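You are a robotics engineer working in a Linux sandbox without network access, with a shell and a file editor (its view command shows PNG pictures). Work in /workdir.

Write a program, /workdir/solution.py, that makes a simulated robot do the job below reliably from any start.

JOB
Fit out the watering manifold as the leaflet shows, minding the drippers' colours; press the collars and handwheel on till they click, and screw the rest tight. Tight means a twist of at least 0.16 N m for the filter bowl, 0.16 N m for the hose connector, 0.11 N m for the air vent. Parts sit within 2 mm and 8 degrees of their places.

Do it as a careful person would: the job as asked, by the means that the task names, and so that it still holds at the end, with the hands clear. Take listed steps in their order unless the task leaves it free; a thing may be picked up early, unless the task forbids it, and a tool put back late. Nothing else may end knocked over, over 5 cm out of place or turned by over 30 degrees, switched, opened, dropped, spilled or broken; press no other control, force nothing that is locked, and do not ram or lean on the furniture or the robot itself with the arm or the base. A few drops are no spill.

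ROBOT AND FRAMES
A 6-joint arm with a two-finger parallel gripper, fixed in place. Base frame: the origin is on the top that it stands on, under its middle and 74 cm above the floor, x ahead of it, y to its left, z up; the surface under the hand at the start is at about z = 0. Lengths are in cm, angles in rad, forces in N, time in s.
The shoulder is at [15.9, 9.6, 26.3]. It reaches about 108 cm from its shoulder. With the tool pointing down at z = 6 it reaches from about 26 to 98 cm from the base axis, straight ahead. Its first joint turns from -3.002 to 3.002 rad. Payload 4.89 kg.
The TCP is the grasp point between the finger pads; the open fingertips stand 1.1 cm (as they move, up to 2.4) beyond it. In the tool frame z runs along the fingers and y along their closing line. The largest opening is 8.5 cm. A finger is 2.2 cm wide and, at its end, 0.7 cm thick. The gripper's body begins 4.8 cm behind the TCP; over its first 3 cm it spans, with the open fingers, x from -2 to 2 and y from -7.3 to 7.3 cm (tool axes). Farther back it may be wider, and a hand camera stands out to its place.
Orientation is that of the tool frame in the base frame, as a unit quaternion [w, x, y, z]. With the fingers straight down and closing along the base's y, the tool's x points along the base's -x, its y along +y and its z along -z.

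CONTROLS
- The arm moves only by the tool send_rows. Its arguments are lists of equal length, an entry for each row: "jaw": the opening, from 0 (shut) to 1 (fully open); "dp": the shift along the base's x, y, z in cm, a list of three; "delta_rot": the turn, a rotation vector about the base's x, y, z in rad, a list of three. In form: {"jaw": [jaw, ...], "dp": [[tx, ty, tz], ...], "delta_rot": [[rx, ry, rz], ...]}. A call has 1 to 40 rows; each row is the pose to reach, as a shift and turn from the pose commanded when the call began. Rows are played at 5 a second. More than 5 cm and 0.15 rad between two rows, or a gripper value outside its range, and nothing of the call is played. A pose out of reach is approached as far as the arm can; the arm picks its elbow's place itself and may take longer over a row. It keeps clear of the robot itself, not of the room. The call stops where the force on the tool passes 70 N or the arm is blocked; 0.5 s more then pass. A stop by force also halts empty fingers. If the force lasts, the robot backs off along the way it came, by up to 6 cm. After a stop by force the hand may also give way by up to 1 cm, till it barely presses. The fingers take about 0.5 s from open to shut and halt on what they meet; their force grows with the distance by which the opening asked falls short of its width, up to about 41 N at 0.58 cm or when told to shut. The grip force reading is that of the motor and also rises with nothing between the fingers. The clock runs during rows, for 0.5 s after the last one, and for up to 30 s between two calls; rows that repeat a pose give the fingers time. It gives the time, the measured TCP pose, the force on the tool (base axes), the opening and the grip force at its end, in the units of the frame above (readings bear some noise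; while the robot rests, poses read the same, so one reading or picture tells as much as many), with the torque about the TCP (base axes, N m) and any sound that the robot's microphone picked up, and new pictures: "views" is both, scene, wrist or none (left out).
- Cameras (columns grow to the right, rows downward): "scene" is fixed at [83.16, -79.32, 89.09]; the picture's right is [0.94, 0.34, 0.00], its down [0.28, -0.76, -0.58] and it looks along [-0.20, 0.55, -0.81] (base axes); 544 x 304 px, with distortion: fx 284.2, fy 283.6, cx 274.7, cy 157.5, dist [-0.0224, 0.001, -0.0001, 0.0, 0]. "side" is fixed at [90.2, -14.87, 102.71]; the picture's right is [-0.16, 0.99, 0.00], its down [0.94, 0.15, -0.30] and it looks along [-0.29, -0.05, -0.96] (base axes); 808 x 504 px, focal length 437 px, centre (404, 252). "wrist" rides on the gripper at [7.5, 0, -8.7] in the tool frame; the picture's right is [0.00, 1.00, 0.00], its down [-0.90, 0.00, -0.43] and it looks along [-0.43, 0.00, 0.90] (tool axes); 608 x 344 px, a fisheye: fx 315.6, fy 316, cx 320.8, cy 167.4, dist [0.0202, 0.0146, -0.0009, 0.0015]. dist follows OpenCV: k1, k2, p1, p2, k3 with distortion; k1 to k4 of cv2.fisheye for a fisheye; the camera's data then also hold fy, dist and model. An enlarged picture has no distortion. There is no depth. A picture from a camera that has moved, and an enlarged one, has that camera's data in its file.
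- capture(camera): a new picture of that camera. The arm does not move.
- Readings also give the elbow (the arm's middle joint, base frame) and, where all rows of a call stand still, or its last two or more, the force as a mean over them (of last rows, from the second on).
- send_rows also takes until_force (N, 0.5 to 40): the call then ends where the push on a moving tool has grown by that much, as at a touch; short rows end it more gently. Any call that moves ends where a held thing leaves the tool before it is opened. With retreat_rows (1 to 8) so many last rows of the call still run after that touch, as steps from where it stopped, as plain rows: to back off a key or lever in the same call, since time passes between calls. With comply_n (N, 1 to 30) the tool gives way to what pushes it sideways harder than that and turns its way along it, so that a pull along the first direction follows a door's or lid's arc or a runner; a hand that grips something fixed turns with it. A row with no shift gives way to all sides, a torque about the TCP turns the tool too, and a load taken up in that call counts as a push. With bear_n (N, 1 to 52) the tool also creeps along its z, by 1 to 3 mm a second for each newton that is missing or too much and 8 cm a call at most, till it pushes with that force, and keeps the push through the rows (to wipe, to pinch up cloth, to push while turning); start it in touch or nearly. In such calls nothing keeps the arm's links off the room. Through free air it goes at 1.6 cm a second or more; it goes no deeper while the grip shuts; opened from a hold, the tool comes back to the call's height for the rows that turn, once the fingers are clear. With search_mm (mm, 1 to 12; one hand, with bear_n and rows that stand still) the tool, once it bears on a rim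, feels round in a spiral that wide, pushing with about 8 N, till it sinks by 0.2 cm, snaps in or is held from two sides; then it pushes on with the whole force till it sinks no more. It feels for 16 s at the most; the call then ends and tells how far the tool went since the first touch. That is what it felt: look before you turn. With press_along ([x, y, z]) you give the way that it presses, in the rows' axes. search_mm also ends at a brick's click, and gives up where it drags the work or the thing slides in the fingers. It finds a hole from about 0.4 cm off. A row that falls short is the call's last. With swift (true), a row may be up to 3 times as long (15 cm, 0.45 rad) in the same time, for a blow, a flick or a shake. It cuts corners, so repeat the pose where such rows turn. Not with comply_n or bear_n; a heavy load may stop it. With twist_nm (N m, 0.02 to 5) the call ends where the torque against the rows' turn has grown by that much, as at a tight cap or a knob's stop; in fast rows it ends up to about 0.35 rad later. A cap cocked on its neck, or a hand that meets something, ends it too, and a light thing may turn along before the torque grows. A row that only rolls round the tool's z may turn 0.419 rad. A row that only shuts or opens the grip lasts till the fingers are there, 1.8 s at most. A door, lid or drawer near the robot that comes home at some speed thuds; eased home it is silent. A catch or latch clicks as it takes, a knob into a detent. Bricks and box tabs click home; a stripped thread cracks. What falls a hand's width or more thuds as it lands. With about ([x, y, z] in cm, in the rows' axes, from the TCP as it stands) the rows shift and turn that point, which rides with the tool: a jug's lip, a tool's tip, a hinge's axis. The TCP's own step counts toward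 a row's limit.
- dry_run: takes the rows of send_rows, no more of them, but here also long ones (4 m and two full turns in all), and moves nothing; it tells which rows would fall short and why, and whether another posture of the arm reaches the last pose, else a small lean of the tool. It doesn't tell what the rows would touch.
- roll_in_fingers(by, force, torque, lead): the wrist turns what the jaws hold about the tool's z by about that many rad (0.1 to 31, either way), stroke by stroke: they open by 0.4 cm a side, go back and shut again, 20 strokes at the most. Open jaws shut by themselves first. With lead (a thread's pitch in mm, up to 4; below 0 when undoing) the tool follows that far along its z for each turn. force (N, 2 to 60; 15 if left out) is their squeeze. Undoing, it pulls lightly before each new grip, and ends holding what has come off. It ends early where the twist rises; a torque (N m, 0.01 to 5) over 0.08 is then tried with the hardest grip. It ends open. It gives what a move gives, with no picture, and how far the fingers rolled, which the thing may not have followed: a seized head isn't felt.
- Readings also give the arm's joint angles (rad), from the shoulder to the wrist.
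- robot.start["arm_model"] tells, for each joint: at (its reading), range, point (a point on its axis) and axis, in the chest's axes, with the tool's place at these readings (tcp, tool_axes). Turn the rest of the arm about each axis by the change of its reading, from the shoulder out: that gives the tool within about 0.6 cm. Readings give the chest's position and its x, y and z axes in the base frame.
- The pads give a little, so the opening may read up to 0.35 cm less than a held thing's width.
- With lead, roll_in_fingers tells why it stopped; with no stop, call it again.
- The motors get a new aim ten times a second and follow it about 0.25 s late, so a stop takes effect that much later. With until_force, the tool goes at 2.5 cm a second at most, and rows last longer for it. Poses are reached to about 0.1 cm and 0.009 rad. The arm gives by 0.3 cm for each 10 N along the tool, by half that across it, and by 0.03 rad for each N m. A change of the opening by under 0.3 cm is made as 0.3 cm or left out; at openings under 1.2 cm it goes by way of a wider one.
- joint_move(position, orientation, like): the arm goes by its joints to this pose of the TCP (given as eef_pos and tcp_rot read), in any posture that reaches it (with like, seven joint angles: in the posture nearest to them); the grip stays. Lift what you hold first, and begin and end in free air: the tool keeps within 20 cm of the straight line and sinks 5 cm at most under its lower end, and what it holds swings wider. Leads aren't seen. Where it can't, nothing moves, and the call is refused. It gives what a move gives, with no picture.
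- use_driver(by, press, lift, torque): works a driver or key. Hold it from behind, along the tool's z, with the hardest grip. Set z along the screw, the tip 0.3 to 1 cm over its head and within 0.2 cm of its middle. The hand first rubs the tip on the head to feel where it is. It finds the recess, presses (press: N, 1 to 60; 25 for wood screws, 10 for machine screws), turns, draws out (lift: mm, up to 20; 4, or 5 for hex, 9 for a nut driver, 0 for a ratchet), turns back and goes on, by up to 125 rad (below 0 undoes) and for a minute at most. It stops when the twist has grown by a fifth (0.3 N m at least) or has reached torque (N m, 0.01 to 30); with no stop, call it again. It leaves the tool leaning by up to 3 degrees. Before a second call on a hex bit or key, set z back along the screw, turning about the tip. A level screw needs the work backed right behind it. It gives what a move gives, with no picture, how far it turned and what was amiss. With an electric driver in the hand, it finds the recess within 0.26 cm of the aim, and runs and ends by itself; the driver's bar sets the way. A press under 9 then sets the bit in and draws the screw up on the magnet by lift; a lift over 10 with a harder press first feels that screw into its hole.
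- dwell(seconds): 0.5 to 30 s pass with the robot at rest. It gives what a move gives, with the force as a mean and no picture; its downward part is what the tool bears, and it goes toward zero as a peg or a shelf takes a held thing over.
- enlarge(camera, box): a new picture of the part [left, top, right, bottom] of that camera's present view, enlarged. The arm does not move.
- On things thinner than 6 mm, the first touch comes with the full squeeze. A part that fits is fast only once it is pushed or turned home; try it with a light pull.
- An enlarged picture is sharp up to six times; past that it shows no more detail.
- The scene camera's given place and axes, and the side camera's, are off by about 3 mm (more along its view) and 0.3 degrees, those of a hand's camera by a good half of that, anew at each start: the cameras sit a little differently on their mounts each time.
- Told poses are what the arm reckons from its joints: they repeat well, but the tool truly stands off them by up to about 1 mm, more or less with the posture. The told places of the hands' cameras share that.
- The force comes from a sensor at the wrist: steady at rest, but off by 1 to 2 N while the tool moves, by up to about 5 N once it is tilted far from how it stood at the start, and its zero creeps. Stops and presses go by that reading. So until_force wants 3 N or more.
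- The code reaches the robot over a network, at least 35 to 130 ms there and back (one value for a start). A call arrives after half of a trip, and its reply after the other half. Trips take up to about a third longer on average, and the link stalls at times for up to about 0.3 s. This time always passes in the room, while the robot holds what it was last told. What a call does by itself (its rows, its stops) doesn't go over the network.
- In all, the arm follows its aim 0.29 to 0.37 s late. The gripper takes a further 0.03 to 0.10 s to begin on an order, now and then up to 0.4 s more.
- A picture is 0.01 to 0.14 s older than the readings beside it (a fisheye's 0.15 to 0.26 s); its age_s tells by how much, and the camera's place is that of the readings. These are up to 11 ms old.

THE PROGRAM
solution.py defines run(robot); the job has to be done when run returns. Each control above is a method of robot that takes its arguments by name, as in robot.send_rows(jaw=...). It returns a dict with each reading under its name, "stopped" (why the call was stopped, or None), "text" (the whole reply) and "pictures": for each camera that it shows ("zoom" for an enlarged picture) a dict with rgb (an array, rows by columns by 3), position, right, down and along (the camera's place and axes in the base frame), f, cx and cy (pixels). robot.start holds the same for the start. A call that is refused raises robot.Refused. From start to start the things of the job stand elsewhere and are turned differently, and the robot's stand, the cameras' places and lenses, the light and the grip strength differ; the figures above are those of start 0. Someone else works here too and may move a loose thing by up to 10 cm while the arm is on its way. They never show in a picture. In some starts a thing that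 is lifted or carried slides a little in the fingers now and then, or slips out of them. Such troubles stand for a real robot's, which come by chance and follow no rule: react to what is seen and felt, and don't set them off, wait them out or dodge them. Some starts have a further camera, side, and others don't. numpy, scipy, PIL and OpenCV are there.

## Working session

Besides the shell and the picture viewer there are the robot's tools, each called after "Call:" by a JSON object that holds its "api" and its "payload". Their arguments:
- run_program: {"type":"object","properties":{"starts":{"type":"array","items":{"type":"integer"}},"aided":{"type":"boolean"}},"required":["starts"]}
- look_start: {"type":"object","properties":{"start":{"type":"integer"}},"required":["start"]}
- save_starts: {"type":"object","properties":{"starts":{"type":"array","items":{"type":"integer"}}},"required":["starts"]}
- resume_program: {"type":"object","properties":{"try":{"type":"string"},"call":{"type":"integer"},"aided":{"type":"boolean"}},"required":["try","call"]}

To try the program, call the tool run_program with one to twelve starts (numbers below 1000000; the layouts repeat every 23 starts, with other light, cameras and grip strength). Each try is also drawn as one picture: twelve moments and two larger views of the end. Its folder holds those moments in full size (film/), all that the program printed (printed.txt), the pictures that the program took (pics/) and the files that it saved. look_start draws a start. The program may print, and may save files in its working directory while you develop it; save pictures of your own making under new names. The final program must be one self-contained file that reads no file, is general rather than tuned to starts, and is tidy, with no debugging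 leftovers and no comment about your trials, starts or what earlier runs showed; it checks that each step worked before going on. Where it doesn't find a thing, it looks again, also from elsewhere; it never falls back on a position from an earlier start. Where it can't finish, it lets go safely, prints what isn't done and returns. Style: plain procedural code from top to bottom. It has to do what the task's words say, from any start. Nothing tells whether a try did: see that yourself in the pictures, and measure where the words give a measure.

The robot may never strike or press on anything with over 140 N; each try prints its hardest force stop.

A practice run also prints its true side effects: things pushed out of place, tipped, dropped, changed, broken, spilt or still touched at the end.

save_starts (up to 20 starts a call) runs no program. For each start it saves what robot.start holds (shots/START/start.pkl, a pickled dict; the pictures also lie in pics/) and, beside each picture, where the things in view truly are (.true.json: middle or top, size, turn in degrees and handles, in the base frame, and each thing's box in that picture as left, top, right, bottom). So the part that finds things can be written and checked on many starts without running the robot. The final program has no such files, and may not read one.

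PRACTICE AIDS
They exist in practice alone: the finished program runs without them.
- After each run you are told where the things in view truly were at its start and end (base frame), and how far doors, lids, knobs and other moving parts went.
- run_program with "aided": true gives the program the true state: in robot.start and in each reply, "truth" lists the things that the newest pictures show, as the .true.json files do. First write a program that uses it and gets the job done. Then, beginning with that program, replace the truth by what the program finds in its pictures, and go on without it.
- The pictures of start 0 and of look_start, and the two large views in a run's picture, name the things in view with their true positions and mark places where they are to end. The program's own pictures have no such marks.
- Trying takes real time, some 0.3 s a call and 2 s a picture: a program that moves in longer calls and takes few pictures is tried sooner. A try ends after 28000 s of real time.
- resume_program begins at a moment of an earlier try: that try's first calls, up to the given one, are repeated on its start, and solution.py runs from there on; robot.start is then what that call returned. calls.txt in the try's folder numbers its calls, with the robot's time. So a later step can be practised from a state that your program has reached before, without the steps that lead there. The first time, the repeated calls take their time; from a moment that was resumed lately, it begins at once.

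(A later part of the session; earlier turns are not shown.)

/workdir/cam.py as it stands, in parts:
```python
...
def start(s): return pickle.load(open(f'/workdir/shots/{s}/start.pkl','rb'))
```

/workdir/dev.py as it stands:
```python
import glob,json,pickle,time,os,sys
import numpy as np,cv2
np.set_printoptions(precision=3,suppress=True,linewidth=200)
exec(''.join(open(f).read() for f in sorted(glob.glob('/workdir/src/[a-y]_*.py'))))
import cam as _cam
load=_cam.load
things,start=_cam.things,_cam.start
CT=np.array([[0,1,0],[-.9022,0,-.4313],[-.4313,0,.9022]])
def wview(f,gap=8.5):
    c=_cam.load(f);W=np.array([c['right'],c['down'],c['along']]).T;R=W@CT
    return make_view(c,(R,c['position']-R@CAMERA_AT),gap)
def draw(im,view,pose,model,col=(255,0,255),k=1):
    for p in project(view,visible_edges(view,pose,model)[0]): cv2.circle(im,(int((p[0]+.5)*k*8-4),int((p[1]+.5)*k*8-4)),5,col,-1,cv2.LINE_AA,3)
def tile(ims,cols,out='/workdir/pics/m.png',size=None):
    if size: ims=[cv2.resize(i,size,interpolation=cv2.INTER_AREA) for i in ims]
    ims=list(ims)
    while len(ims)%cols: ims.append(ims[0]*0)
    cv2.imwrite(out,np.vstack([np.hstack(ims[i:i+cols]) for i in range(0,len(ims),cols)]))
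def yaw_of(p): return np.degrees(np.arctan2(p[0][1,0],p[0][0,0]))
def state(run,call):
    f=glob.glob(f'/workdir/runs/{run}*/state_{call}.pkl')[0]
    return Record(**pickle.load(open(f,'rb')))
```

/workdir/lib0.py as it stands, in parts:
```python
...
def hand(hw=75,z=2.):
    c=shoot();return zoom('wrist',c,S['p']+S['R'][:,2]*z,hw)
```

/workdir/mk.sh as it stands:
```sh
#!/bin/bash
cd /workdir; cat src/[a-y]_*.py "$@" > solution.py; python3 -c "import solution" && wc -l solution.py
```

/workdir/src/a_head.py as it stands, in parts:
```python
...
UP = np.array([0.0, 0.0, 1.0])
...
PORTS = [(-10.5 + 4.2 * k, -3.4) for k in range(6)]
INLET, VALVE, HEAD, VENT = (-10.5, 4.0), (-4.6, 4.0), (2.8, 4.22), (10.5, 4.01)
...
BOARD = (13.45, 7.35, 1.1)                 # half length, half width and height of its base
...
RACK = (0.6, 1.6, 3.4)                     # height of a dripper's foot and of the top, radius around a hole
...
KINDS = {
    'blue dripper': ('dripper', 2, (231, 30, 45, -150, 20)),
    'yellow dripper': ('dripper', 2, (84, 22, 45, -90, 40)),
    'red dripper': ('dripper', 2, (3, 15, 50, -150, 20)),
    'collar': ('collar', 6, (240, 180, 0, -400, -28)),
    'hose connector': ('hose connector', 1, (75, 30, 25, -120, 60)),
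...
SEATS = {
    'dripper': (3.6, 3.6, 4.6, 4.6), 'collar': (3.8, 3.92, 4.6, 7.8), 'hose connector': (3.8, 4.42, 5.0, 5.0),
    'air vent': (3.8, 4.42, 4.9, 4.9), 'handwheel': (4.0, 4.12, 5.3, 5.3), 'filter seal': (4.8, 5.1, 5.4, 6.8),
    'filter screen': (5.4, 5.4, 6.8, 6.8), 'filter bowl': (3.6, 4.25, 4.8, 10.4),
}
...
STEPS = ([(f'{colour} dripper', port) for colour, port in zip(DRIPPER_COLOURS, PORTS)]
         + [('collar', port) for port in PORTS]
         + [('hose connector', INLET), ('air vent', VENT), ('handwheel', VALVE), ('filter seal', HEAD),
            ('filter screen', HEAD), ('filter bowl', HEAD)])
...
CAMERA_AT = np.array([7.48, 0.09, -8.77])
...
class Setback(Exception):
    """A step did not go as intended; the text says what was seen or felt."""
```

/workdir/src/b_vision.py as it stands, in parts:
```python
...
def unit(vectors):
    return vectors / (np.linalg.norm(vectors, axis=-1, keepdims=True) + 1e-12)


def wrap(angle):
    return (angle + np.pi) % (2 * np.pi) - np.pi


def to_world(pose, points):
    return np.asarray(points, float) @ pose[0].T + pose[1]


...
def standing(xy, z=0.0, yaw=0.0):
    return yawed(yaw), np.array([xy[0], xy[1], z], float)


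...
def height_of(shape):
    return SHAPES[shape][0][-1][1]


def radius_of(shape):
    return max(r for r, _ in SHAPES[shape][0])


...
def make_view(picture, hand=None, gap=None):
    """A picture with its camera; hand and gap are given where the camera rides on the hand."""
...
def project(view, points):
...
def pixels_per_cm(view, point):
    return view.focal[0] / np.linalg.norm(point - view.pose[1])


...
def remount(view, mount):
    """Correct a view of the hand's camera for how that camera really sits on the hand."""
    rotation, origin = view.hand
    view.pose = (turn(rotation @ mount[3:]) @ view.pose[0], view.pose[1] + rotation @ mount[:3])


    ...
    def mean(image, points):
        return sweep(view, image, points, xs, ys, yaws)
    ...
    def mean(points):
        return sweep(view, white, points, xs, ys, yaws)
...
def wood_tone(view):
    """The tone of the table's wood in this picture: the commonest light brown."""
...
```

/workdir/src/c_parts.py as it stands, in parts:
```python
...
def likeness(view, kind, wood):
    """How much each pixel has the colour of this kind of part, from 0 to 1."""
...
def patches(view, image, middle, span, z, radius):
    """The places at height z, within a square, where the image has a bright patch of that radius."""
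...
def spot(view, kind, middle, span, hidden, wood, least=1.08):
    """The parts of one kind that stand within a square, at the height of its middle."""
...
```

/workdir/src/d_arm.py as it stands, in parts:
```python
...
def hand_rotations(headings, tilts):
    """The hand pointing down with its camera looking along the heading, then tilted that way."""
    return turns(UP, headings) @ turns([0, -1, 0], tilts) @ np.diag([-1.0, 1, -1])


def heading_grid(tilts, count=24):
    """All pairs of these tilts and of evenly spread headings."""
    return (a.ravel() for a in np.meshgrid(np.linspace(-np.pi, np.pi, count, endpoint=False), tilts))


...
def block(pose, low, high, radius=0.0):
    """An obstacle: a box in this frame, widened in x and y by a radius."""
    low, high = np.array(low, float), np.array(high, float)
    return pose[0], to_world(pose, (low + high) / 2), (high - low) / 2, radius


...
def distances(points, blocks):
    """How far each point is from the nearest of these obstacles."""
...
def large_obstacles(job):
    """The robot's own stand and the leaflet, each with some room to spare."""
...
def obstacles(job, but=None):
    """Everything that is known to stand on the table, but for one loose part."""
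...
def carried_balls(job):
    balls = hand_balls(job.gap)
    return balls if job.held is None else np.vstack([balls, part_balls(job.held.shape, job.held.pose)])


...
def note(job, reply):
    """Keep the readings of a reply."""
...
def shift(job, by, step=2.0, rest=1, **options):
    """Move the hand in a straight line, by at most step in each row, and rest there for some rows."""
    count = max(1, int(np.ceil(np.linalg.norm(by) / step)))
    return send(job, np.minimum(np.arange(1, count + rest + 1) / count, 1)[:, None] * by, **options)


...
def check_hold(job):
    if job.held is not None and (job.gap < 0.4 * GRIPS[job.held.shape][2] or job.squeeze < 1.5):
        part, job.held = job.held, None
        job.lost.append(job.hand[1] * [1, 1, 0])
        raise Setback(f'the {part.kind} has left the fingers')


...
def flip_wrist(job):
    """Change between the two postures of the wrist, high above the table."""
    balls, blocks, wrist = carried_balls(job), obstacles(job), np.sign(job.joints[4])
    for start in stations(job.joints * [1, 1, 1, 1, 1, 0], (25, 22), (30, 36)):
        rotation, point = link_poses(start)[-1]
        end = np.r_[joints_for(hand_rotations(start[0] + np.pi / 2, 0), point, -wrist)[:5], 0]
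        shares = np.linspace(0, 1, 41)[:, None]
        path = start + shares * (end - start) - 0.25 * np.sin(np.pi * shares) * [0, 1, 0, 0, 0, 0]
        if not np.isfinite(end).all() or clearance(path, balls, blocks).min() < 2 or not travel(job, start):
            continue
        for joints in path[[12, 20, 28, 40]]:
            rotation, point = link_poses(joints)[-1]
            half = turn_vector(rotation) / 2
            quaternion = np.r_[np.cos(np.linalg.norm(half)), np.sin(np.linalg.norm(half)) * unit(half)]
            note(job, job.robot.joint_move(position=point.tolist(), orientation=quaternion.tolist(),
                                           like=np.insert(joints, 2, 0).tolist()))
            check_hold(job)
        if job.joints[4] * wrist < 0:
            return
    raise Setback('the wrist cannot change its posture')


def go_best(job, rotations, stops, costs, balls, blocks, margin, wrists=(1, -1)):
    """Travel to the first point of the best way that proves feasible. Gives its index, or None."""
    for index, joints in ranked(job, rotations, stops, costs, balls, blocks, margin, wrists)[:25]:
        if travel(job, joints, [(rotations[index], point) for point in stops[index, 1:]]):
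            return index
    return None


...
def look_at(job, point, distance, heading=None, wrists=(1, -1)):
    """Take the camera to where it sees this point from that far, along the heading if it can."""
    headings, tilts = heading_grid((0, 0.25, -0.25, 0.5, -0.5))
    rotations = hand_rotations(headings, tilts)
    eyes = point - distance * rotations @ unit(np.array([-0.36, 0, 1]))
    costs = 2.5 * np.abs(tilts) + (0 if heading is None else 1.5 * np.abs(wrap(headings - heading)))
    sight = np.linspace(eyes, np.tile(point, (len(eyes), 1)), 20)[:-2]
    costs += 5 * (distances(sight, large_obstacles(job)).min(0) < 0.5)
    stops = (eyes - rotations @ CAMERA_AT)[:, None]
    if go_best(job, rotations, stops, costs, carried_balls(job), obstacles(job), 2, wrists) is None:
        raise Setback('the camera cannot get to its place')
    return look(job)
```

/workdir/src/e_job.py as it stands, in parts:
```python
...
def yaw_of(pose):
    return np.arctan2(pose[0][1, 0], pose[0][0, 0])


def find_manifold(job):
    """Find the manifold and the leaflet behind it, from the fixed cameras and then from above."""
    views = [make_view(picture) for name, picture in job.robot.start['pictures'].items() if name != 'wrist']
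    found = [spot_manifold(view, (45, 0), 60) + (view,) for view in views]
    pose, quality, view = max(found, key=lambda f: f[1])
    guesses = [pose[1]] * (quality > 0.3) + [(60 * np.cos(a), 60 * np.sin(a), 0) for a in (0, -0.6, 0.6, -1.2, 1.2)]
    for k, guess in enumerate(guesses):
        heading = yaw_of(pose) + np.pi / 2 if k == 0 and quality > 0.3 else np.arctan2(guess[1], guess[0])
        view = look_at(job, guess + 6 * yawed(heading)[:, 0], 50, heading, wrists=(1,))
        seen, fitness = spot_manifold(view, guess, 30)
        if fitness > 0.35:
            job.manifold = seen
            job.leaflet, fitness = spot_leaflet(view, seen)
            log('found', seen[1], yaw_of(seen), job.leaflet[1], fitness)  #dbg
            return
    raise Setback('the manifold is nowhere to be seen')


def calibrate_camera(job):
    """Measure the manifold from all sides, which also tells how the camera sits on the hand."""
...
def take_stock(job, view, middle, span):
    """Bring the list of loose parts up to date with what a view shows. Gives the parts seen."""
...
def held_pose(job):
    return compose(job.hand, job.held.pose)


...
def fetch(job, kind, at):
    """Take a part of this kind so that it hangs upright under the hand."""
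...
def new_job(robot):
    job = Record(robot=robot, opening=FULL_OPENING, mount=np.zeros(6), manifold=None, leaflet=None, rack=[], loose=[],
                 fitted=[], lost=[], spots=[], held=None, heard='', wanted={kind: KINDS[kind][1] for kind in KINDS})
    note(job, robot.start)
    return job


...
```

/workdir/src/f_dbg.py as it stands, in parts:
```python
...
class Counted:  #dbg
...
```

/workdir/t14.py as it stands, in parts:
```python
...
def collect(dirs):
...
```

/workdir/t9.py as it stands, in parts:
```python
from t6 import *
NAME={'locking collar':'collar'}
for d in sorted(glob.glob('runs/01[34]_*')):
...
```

```bash
cd /workdir && cat > exp/collect.py <<'P'


def grab(job, box=None):
    reply = job.robot.capture(camera='wrist') if box is None else job.robot.enlarge(camera='wrist', box=box)
    picture = dict(reply['pictures']['wrist' if box is None else 'zoom'])
    return dict(picture=picture, hand=job.hand, gap=job.gap, truth=reply.get('truth'))


def aim(job, point, distance, heading=None, tilt=0.0):
    headings, tilts = heading_grid((0, 0.25, -0.25, 0.5, -0.5))
    rotations = hand_rotations(headings, tilts)
    eyes = point - distance * rotations @ unit(np.array([-0.36, 0, 1]))
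    costs = 2.5 * np.abs(tilts - tilt) + (0 if heading is None else 1.5 * np.abs(wrap(headings - heading)))
    sight = np.linspace(eyes, np.tile(point, (len(eyes), 1)), 20)[:-2]
    costs += 5 * (distances(sight, large_obstacles(job)).min(0) < 0.5)
    stops = (eyes - rotations @ CAMERA_AT)[:, None]
    if go_best(job, rotations, stops, costs, carried_balls(job), obstacles(job), 2) is None:
        raise Setback('the camera cannot get to its place')


NAMES = {'collar': 'locking collar'}


def run(robot):
    import copy
    robot = Counted(robot)
    job = new_job(robot)
    rng = np.random.default_rng(int(abs(robot.start['pictures']['scene']['position'][0]) * 1000))
    find_manifold(job)
    calibrate_camera(job)
    wide = []
    for xy in [(26, 0), (-30, 2), (-30, -10), (-36, 16), (28, 14)]:
        point = to_world(job.manifold, xy + (0,))
        try:
            aim(job, point, 42)
        except Setback:
            continue
        g = grab(job)
        wide.append(dict(g, point=point))
        view = make_view(g['picture'], job.hand, job.gap); remount(view, job.mount)
        take_stock(job, view, point, 36)
    save = lambda name, data: pickle.dump(dict(data, job=copy.deepcopy({k: v for k, v in vars(job).items() if k != 'robot'})), open(name, 'wb'))
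    save('wide.pkl', dict(wide=wide))
    first = {(t['name'], tuple(t['centre'])) for g in wide for t in g['truth']}
    print(sorted({n for n, _ in first}))
    order = [0, 6, 12, 13, 14, 15, 16, 17, 7, 1, 8, 2]
    for n, k in enumerate(order):
        kind, at = STEPS[k]
        at = PORTS[rng.integers(6)] if k < 12 else at
        try:
            fetch(job, kind, at)
            a, b = held_pose(job)[1], to_world(job.manifold, at + (0,))
            share = min(rng.uniform(0.2, 1.25), 1)
            foot = (a + share * (b - a)) * [1, 1, 0] + UP * max(rng.uniform(7, 10), SEATS[job.held.shape][3] + 1.3) + np.r_[rng.normal(0, .8, 2), 0]
            rotations = hand_rotations(np.linspace(-np.pi, np.pi, 24, endpoint=False), rng.choice([0, 0, .2, -.3, .45, -.5]))
            stops = (foot - rotations @ job.held.pose[1])[:, None]
            if go_best(job, rotations, stops, np.zeros(24), carried_balls(job), obstacles(job), 0.5) is None:
                print('no way', kind); foot = held_pose(job)[1]
            shape, job.held = job.held.shape, None
            job.opening = 8.5
            shift(job, np.r_[rng.normal(0, 1.5, 2), 1], 0.8)
        except Setback as e:
            print('setback', kind, e)
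            if 'left the' not in str(e): continue
            foot = job.hand[1]; shape = KINDS[kind][0]; job.opening = 8.5
        job.wanted[kind] -= 1
        note(job, robot.dwell(seconds=2))
        point = foot * [1, 1, 0]
        try:
            aim(job, point, 36)
            over = grab(job)
            ts = [t for t in over['truth'] if t['name'] == NAMES.get(kind, kind) and not any(nm == t['name'] and np.linalg.norm(np.array(c) - t['centre']) < .5 for nm, c in first)]
            print(n, kind, 'drop', foot, [(t['centre'], t['tilt']) for t in ts])
            if ts:
                target = np.array(ts[0]['centre']); first.add((ts[0]['name'], tuple(ts[0]['centre'])))
            else:
                view = make_view(over['picture'], job.hand, job.gap)
                pl = patches(view, likeness(view, kind, wood_tone(view)), point, 14, 1.2, 1.4)
                pl = [p for p in pl if np.linalg.norm(p[:2] - to_world(job.manifold, VALVE + (0,))[:2]) > 3]
                target = pl[0] if pl else point + UP
            job.loose.append(Record(kind='x', shape=shape, pose=standing(target, max(target[2] - 1.5, 0)), merit=3, distance=0))
            closes, h0 = [], yaw_of(job.hand) + np.pi
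            for j in range(3):
                aim(job, target, 22, h0 + 2.1 * j, 0.25)
                g = grab(job)
                view = make_view(g['picture'], job.hand, job.gap); remount(view, job.mount)
                half = np.clip((2.2 + 0.5 * max(height_of(shape), 2 * radius_of(shape))) * pixels_per_cm(view, target), 50, 165)
                middle = np.clip(project(view, target), half, np.array(view.size) - half)
                closes.append((g, grab(job, np.r_[middle - half, middle + half].astype(int).tolist())))
            save(f'drop_{n}.pkl', dict(kind=kind, foot=foot, over=over, closes=closes, truth=ts, target=target))
        except Setback as e:
            print('setback', kind, e)
P
./mk.sh exp/collect.py
```

```text
1591 solution.py
```

Call:
{"api": "run_program", "payload": {"starts": [466,467,469], "aided": true}}

```text
start 466: the program ran to its end; ended at 587 s after 427 calls; force stops 0; side effects: none; picture: runs/026_start466/film.png
truly, at the start (base frame, cm): watering manifold middle [68.4, -30.5, 3.4], turned -17.0 degrees; blue dripper middle [54.4, -0.9, 2.7], turned -44.0 degrees; yellow dripper middle [51.3, 2.0, 2.7], turned -44.0 degrees; red dripper middle [48.3, 4.9, 2.7], turned -44.0 degrees; red dripper middle [51.3, 8.1, 2.7], turned -44.0 degrees; blue dripper middle [57.4, 2.3, 2.7], turned -44.0 degrees; yellow dripper middle [54.4, 5.2, 2.7], turned -44.0 degrees; filter seal middle [80.7, -52.5, 0.4], turned -68.0 degrees; filter screen middle [90.6, -47.3, 2.5], turned -66.0 degrees; locking collar middle [35.9, -2.3, 0.8], turned -37.0 degrees; locking collar middle [54.6, -8.9, 0.8], turned -16.0 degrees; locking collar middle [38.4, -24.3, 0.8], turned -23.0 degrees; locking collar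 middle [37.8, -10.3, 0.8], turned -44.0 degrees; locking collar middle [43.8, -5.6, 0.8], turned -61.0 degrees; locking collar middle [45.0, -18.0, 0.8], turned -13.0 degrees; filter bowl middle [104.1, -32.2, 3.9], turned -15.0 degrees
truly, at the end (base frame, cm): watering manifold middle [68.4, -30.5, 3.4], turned -17.0 degrees; blue dripper middle [63.0, -20.1, 1.0], turned 4.0 degrees; yellow dripper middle [53.5, -20.2, 0.7], turned -90.0 degrees; red dripper middle [76.7, -32.7, 1.7], turned -5.0 degrees; red dripper middle [51.3, 8.1, 2.7], turned -44.0 degrees; blue dripper middle [57.4, 2.3, 2.7], turned -44.0 degrees; yellow dripper middle [54.4, 5.2, 2.7], turned -44.0 degrees; filter seal middle [65.1, -24.8, 4.0], turned -43.0 degrees; filter screen middle [69.3, -31.8, 2.1], turned 74.0 degrees; locking collar middle [35.9, -2.3, 0.8], turned -37.0 degrees; locking collar middle [63.4, -1.7, 1.3], turned 73.0 degrees; locking collar middle [67.0, -28.7, 1.8], turned -24.0 degrees; locking collar middle [37.8, -10.3, 0.8], turned -44.0 degrees; locking collar middle [43.8, -5.6, 0.8], turned -61.0 degrees; locking collar middle [62.8, -29.8, 2.4], turned 8.0 degrees; filter bowl middle [104.1, -32.2, 3.9], turned -15.0 degrees
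['blue dripper', 'filter bowl', 'filter screen', 'filter seal', 'locking collar', 'red dripper', 'watering manifold', 'yellow dripper']
0 blue dripper drop [ 59.695 -18.598   7.581] [([61.6, -19.8, 1.2], 65)]
1 collar drop [ 60.04  -30.058   9.1  ] [([65.9, -28.9, 2.3], 90)]
2 hose connector drop [ 56.898 -22.355   7.923] []
3 air vent drop [ 53.726 -20.714   9.043] []
4 handwheel drop [ 65.783 -26.288   9.032] []
5 filter seal drop [ 64.857 -24.493   8.843] [([65.1, -24.8, 4.0], 30)]
6 filter screen drop [ 72.944 -27.584   8.1  ] [([69.2, -31.8, 2.1], 90)]
setback filter bowl there is no free way to the filter bowl
8 collar drop [ 65.77  -32.564   9.1  ] [([67.0, -28.7, 1.8], 180), ([62.8, -29.8, 2.4], 90)]
9 yellow dripper drop [ 57.697 -28.896   9.686] [([53.5, -20.2, 0.7], 97)]
10 collar drop [ 61.49  -17.543   9.1  ] [([63.4, -1.7, 1.3], 90), ([62.8, -29.8, 2.4], 90)]
11 red dripper drop [ 77.3   -37.37    9.218] [([76.7, -32.7, 1.7], 97)]

start 467: the program ran to its end; ended at 993 s after 671 calls; force stops 0; side effects: none; picture: runs/026_start467/film.png
truly, at the start (base frame, cm): watering manifold middle [67.5, -33.6, 3.4], turned -51.0 degrees; blue dripper middle [49.6, -1.3, 2.7], turned -55.0 degrees; yellow dripper middle [47.2, 2.1, 2.7], turned -55.0 degrees; red dripper middle [44.7, 5.6, 2.7], turned -55.0 degrees; red dripper middle [48.3, 8.1, 2.7], turned -55.0 degrees; blue dripper middle [53.2, 1.3, 2.7], turned -55.0 degrees; yellow dripper middle [50.8, 4.7, 2.7], turned -55.0 degrees; filter seal middle [85.1, -46.7, 0.4], turned -43.0 degrees; filter screen middle [94.9, -39.0, 2.5], turned -39.0 degrees; locking collar middle [38.1, -14.2, 0.8], turned -61.0 degrees; locking collar middle [36.9, -21.7, 0.8], turned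 -74.0 degrees; locking collar middle [60.3, -10.3, 0.8], turned -57.0 degrees; locking collar middle [37.8, -5.7, 0.8], turned -84.0 degrees; locking collar middle [49.0, -18.0, 0.8], turned -41.0 degrees; locking collar middle [47.2, -7.4, 0.8], turned -40.0 degrees; filter bowl middle [100.7, -31.3, 3.9], turned -66.0 degrees
truly, at the end (base frame, cm): watering manifold middle [67.5, -33.6, 3.4], turned -51.0 degrees; blue dripper middle [65.6, -29.4, 1.7], turned -116.0 degrees; yellow dripper middle [47.2, 2.1, 2.7], turned -55.0 degrees; red dripper middle [44.7, 5.6, 2.7], turned -55.0 degrees; red dripper middle [62.8, -28.5, 1.7], turned -149.0 degrees; blue dripper middle [53.2, 1.3, 2.7], turned -55.0 degrees; yellow dripper middle [55.8, -13.9, 0.7], turned -157.0 degrees; filter seal middle [85.1, -47.0, 0.4], turned -51.0 degrees; filter screen middle [71.5, -38.3, 2.1], turned 39.0 degrees; locking collar middle [38.1, -14.2, 0.8], turned -61.0 degrees; locking collar middle [72.7, -55.5, 0.8], turned 142.0 degrees; locking collar middle [60.3, -10.3, 0.8], turned -57.0 degrees; locking collar middle [37.8, -5.7, 0.8], turned -84.0 degrees; locking collar middle [41.1, -25.9, 1.3], turned 36.0 degrees; locking collar middle [54.9, -21.9, 1.3], turned 25.0 degrees; filter bowl middle [95.0, -39.0, 3.9], turned -73.0 degrees
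['blue dripper', 'filter bowl', 'filter screen', 'filter seal', 'locking collar', 'red dripper', 'watering manifold', 'yellow dripper']
0 blue dripper drop [ 60.846 -28.464   8.867] [([65.1, -29.8, 1.7], 97)]
1 collar drop [ 54.253 -20.42    9.1  ] [([54.9, -21.9, 1.3], 90)]
2 hose connector drop [ 62.843 -22.223   9.76 ] []
3 air vent drop [ 77.8   -40.072   9.263] []
setback handwheel the handwheel cannot be taken upright
setback filter seal the filter seal cannot be taken upright
6 filter screen drop [ 72.723 -33.92    8.1  ] [([71.5, -38.3, 2.1], 90)]
setback filter bowl the filter bowl cannot be taken upright
8 collar drop [ 53.898 -24.825   9.1  ] [([41.1, -25.9, 1.3], 90)]
9 yellow dripper drop [ 59.412 -17.353   7.451] [([55.8, -13.9, 0.7], 97)]
10 collar drop [ 68.712 -41.639   9.1  ] [([72.7, -55.5, 0.8], 0)]
11 red dripper drop [ 59.338 -28.643   9.819] [([62.8, -28.5, 1.7], 97)]

start 469: the program ran to its end; ended at 533 s after 416 calls; force stops 0; side effects: none; picture: runs/026_start469/film.png
truly, at the start (base frame, cm): watering manifold middle [69.2, -27.3, 3.4], turned -27.0 degrees; blue dripper middle [49.3, -0.3, 2.7], turned -65.0 degrees; yellow dripper middle [47.6, 3.5, 2.7], turned -65.0 degrees; red dripper middle [45.8, 7.3, 2.7], turned -65.0 degrees; red dripper middle [49.8, 9.1, 2.7], turned -65.0 degrees; blue dripper middle [53.3, 1.5, 2.7], turned -65.0 degrees; yellow dripper middle [51.6, 5.3, 2.7], turned -65.0 degrees; filter seal middle [75.9, -49.0, 0.4], turned -67.0 degrees; filter screen middle [84.0, -38.5, 2.5], turned -71.0 degrees; locking collar middle [32.4, -16.9, 0.8], turned -20.0 degrees; locking collar middle [38.2, -13.9, 0.8], turned -74.0 degrees; locking collar middle [46.1, -23.8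, 0.8], turned -75.0 degrees; locking collar middle [37.8, -5.4, 0.8], turned -42.0 degrees; locking collar middle [59.0, -7.9, 0.8], turned -58.0 degrees; locking collar middle [46.2, -9.7, 0.8], turned -51.0 degrees; filter bowl middle [101.6, -34.7, 3.9], turned -64.0 degrees
truly, at the end (base frame, cm): 
['blue dripper', 'filter bowl', 'filter screen', 'filter seal', 'locking collar', 'red dripper', 'watering manifold', 'yellow dripper']
0 blue dripper drop [ 62.415 -22.229   8.505] [([61.1, -22.3, 1.7], 97)]
1 collar drop [ 53.28 -25.58   9.1 ] [([59.1, -10.8, 1.3], 90)]
2 hose connector drop [ 63.527 -19.246   7.683] []
3 air vent drop [ 70.15  -25.336   9.976] []
4 handwheel drop [ 71.85  -44.056   8.314] []
5 filter seal drop [ 74.395 -38.796   8.1  ] [([74.5, -38.7, 2.2], 29)]
6 filter screen drop [ 76.833 -30.067   9.667] [([71.7, -28.7, 2.1], 90)]
setback filter bowl the filter bowl cannot be taken upright
8 collar drop [ 76.287 -35.434   9.1  ] [([68.6, -39.5, 0.8], 0)]
9 yellow dripper drop [ 67.273 -23.967   7.282] [([63.0, -25.2, 1.7], 97)]
10 collar drop [ 55.01  -22.648   9.1  ] []
11 red dripper drop [ 57.054 -25.733   8.362] []
```

```bash
cd /workdir && for s in 467 469; do echo --- $s; grep -v "heard\|^found\|^calib" runs/026_start$s/log.txt | cut -c1-150 | sed -n '5,62p'; done | head -110; cat runs/026_start469/printed.txt | tail -3
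```

```text
--- 467
  again []
  moved [ 86.992 -31.634   0.   ] None
  again [1.66]
  gripped hose connector [ 79.419 -32.097   0.   ] gap 2.76 49.7 [-0.3   0.03  0.46] tilt 0.01 1.576
  again [np.float32(1.45)]
  gripped air vent [ 88.916 -40.963   0.   ] gap 2.48 49.9 [-0.24 -0.45 -0.17] tilt 0.15 1.59
  set down [46.97  -7.043 -0.029]
  again [np.float32(1.52)]
  gripped air vent [46.982 -7.012  0.   ] gap 2.48 49.6 [-0.11 -0.29  0.55] tilt 0.0 1.571
  again [1.74]
  gripped handwheel [ 84.302 -58.709  -0.   ] gap 3.56 49.7 [ 0.14  0.33 -0.23] tilt 0.3 1.485
  set down [ 84.001 -58.952   0.011]
  again [1.72]
  gripped handwheel [ 84.048 -59.018  -0.   ] gap 3.56 50.0 [-0.02 -0.14 -0.06] tilt 0.3 1.491
  set down [ 83.99  -59.026  -0.01 ]
  again [1.72]
  gripped handwheel [ 84.006 -59.042  -0.   ] gap 3.56 49.9 [ 0.34 -0.16  0.36] tilt 0.3 1.491
  set down [ 84.033 -59.044  -0.019]
  again [1.71]
  gripped handwheel [ 83.988 -59.049  -0.   ] gap 3.56 49.2 [-0.03 -0.15  0.51] tilt 0.31 1.48
  set down [ 83.987 -58.972   0.029]
  again [1.78]
  gripped handwheel [ 83.979 -58.982   0.   ] gap 3.56 49.2 [ 0.75 -0.2   0.57] tilt 0.3 1.491
  set down [ 83.986 -58.987   0.01 ]
  again [1.75]
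  gripped handwheel [ 83.992 -59.011  -0.   ] gap 3.56 49.7 [ 0.3  -0.28  0.19] tilt 0.3 1.489
  set down [ 83.996 -58.965   0.   ]
  again [1.74]
  gripped handwheel [ 84.041 -58.973   0.   ] gap 3.56 49.8 [ 0.45 -0.36 -0.16] tilt 0.3 1.482
  set down [ 84.026 -59.016   0.02 ]
  again [1.77]
  gripped handwheel [ 84.047 -59.005  -0.   ] gap 3.56 49.7 [-0.25  0.16 -0.03] tilt 0.3 1.485
  set down [ 83.998 -59.052   0.021]
  again [1.5]
  gripped filter seal [ 85.251 -46.706   0.   ] gap 2.84 5.0 [0.74 0.05 2.04] tilt 0.15 1.517
  set down [ 84.986 -46.98   -0.041]
  again [1.5]
  gripped filter seal [ 84.98 -47.01   0.  ] gap 2.8 3.3 [ 0.77 -0.98  1.75] tilt 0.14 1.501
  set down [ 85.075 -46.999  -0.09 ]
  again [1.57]
  gripped filter seal [ 84.975 -47.     -0.   ] gap 2.6 4.6 [ 0.19 -0.38  0.76] tilt 0.15 1.494
  set down [ 85.063 -46.992  -0.037]
  again [1.51]
  gripped filter seal [ 85.106 -47.018   0.   ] gap 2.76 3.6 [ 0.86 -0.49  1.81] tilt 0.15 1.513
  set down [ 84.982 -46.999  -0.092]
  again [1.57]
  gripped filter seal [ 84.941 -47.009   0.   ] gap 2.6 5.0 [ 0.23 -0.48  0.39] tilt 0.15 1.492
  set down [ 84.984 -47.005  -0.011]
  again [1.5]
  gripped filter seal [ 85.176 -47.062   0.   ] gap 2.76 3.9 [ 0.1  -0.93  1.75] tilt 0.15 1.522
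  set down [ 85.076 -46.986  -0.087]
  again [1.53]
  gripped filter seal [ 85.097 -47.02   -0.   ] gap 2.56 6.0 [ 0.64 -0.5   0.42] tilt 0.15 1.518
  set down [ 85.018 -46.985   0.   ]
  again [1.55]
  gripped filter seal [ 85.052 -47.023   0.   ] gap 2.68 4.3 [-0.25 -0.33  0.98] tilt 0.15 1.492
  set down [ 85.06  -46.983  -0.081]
  again [np.float32(1.47)]
--- 469
  again [1.61]
  gripped hose connector [ 86.65  -45.145   0.   ] gap 2.75 45.3 [ 0.28 -0.64  0.05] tilt 0.15 1.607
  set down [ 46.069 -24.073  -0.038]
  again [1.77]
  gripped hose connector [ 46.103 -24.098  -0.   ] gap 2.75 45.5 [ 0.1  -0.3   0.11] tilt 0.01 1.578
  again [np.float32(1.46)]
  gripped air vent [ 95.765 -44.921   0.   ] gap 2.49 45.7 [ 0.09 -0.56 -0.7 ] tilt 0.45 1.365
  set down [ 45.986 -23.976   0.011]
  again [np.float32(1.48)]
  gripped air vent [ 45.983 -23.969   0.   ] gap 2.49 46.3 [ 0.01 -0.72  0.19] tilt 0.0 1.573
  again [1.71]
  gripped handwheel [ 73.555 -57.218   0.   ] gap 3.61 45.8 [ 0.58 -0.64  0.26] tilt 0.01 1.569
  again [1.59]
  gripped filter seal [ 75.891 -48.986  -0.   ] gap 2.64 5.2 [ 0.14 -0.52  1.39] tilt 0.01 1.567
  again [np.float32(1.57)]
  gripped filter screen [ 84.002 -38.524   0.   ] gap 2.35 46.1 [ 0.1  -0.63  0.01] tilt 0.0 1.571
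  again []
  moved [101.526 -34.826  -0.   ] None
  again [1.01]
  moved [101.906 -34.759   0.   ] [103.547 -33.892   0.   ]
  again [1.21]
  moved [101.111 -34.925  -0.   ] [102.267 -34.606   0.   ]
  again [0.93]
  moved [102.267 -34.606   0.   ] [103.579 -34.547   0.   ]
  again [1.09]
  moved [103.579 -34.547   0.   ] [102.658 -34.49   -0.   ]
  again [1.07]
  moved [102.658 -34.49   -0.   ] [103.62  -34.423  -0.   ]
  again []
  moved [101.206 -34.775  -0.   ] None
  again []
  moved [101.319 -34.76   -0.   ] None
  again [1.45]
  gripped collar [46.193 -9.758 -0.   ] gap 2.79 45.7 [ 0.61 -0.72  0.58] tilt 0.0 1.569
  again [1.45]
  gripped yellow dripper [51.53   5.343  0.6  ] gap 1.23 45.8 [ 0.11 -0.44  0.48] tilt 0.01 1.576
  again [1.45]
  gripped collar [ 38.181 -13.955  -0.   ] gap 2.79 45.9 [ 0.41 -0.23  0.52] tilt 0.0 1.569
  again [1.52]
  gripped red dripper [49.771  9.104  0.6  ] gap 1.23 46.1 [ 0.3  -0.35  0.14] tilt 0.0 1.573
9 yellow dripper drop [ 67.273 -23.967   7.282] [([63.0, -25.2, 1.7], 97)]
10 collar drop [ 55.01  -22.648   9.1  ] []
11 red dripper drop [ 57.054 -25.733   8.362] []
```

```bash
cd /workdir && cat >> dev.py <<'P'
def gview(g,mount):
    v=make_view(g['picture'],g['hand'],g['gap']); remount(v,mount); return v
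def drops(pattern='runs/02[6-9]*'):
    for f in sorted(glob.glob(f'/workdir/{pattern}/drop_*.pkl'),key=lambda f:(f.split('/')[-2],int(f.split('_')[-1][:-4]))):
        d=Record(**pickle.load(open(f,'rb'))); d.job=Record(**d.job); d.name=f.split('/')[-2][9:]+'/'+f.split('_')[-1][:-4]
        yield d
P
python3 - <<'P'
from dev import *
ims=[]
for d in drops('runs/026_start46[69]'):
    if d.kind in('red dripper','yellow dripper'): continue
    for g,z in d.closes[:2]:
        im=cv2.resize(z['picture']['rgb'][...,::-1],(200,200),interpolation=cv2.INTER_AREA).copy(); cv2.putText(im,d.name,(2,12),0,.45,(0,0,255),1); ims.append(im)
tile(ims,6)
P
```

```text
(no output)
```

View /workdir/pics/m.png

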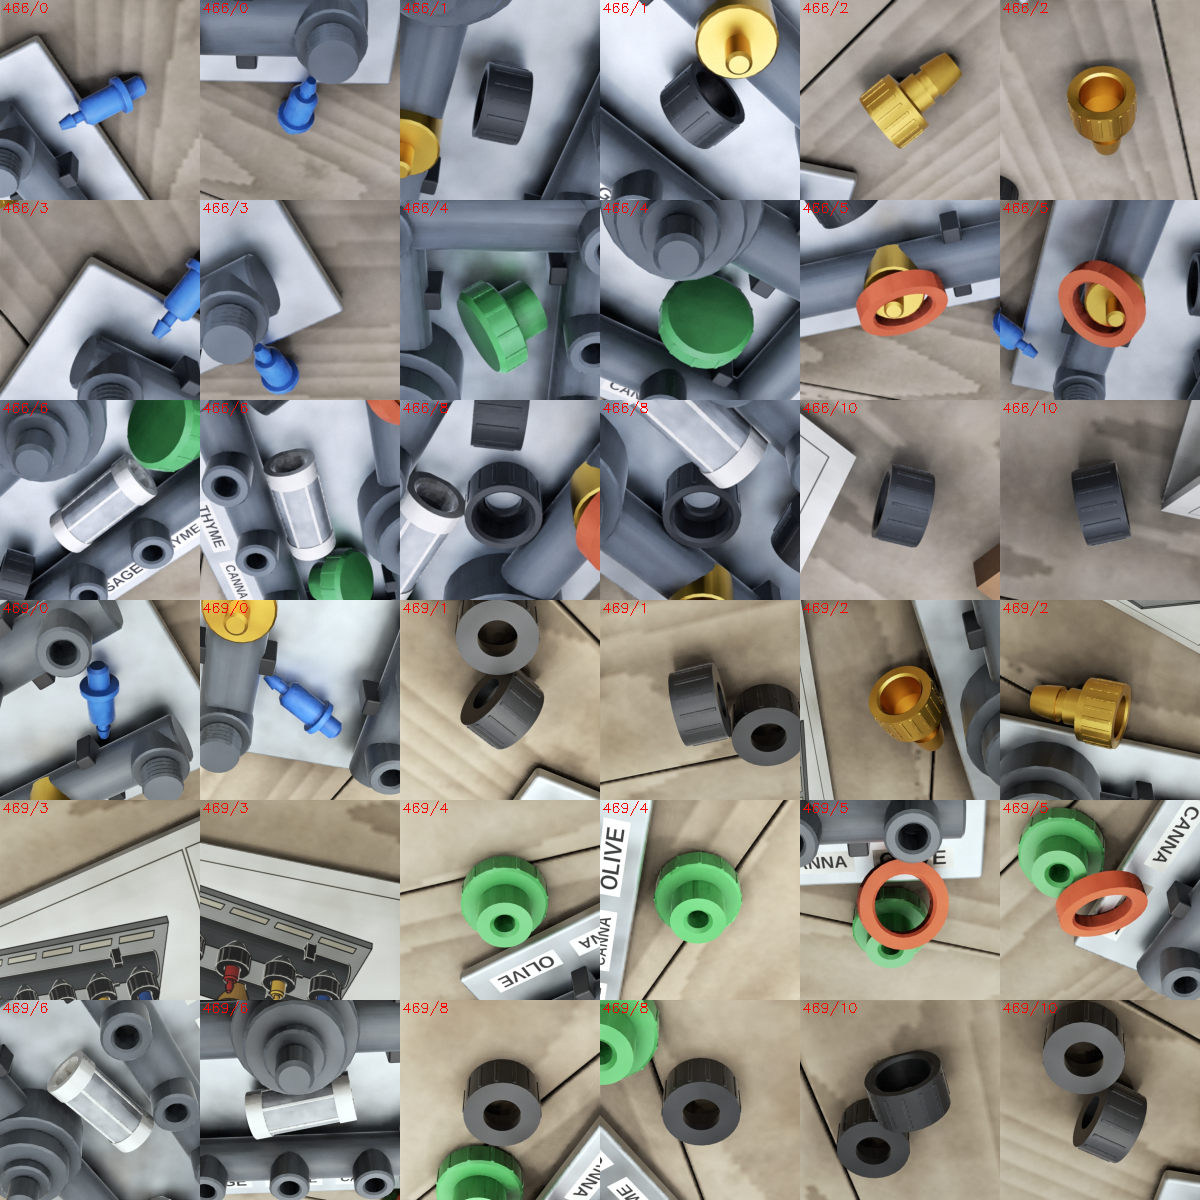

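```bash
cd /workdir && python3 - <<'P'
s=open('exp/collect.py').read()
head=s[:s.index('NAMES =')]
open('exp/survey2.py','w').write(head+'''
def run(robot):
    import copy
    robot = Counted(robot)
    job = new_job(robot)
    KINDS['collar'] = ('collar', 6, (240, 180, 0, -400, -4))
    find_manifold(job)
    calibrate_camera(job)
    wide = []
    hidden = large_obstacles(job) + [block(job.manifold, (-BOARD[0], -BOARD[1], 0), BOARD[:2] + (5,))]
    for xy in [(26, 0), (-30, 2), (-36, 16), (28, 14)]:
        point = to_world(job.manifold, xy + (0,))
        try:
            aim(job, point, 42)
        except Setback:
            continue
        g = grab(job)
        view = make_view(g['picture'], job.hand, job.gap); remount(view, job.mount)
        wood = wood_tone(view)
        hints = [p for kind in KINDS for p in spot(view, kind, np.r_[point[:2], RACK[0] * (KINDS[kind][0] == 'dripper')], 36, hidden, wood, 0.6)]
        hints = [p.pose[1] for p in sorted(hints, key=lambda p: -p.merit)]
        tiles = []
        while hints and len(tiles) < 5:
            near = [h for h in hints if np.linalg.norm(h - hints[0]) < 12]
            mid = hints[0] + np.clip(np.mean(near, 0) - hints[0], -4, 4) + 1.5 * UP
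            half = np.clip(10 * pixels_per_cm(view, mid), 50, 165)
            middle = np.clip(project(view, mid), half, np.array(view.size) - half)
            tiles.append(dict(grab(job, np.r_[middle - half, middle + half].astype(int).tolist()), point=mid))
            hints = [h for h in hints[1:] if np.abs(project(view, h + 1.5 * UP) - middle).max() > 0.75 * half]
        wide.append(dict(g, point=point, tiles=tiles))
    pickle.dump(dict(wide=wide, job=copy.deepcopy({k: v for k, v in vars(job).items() if k != 'robot'})), open('survey.pkl', 'wb'))
''')
P
./mk.sh exp/survey2.py
```

```text
1550 solution.py
```

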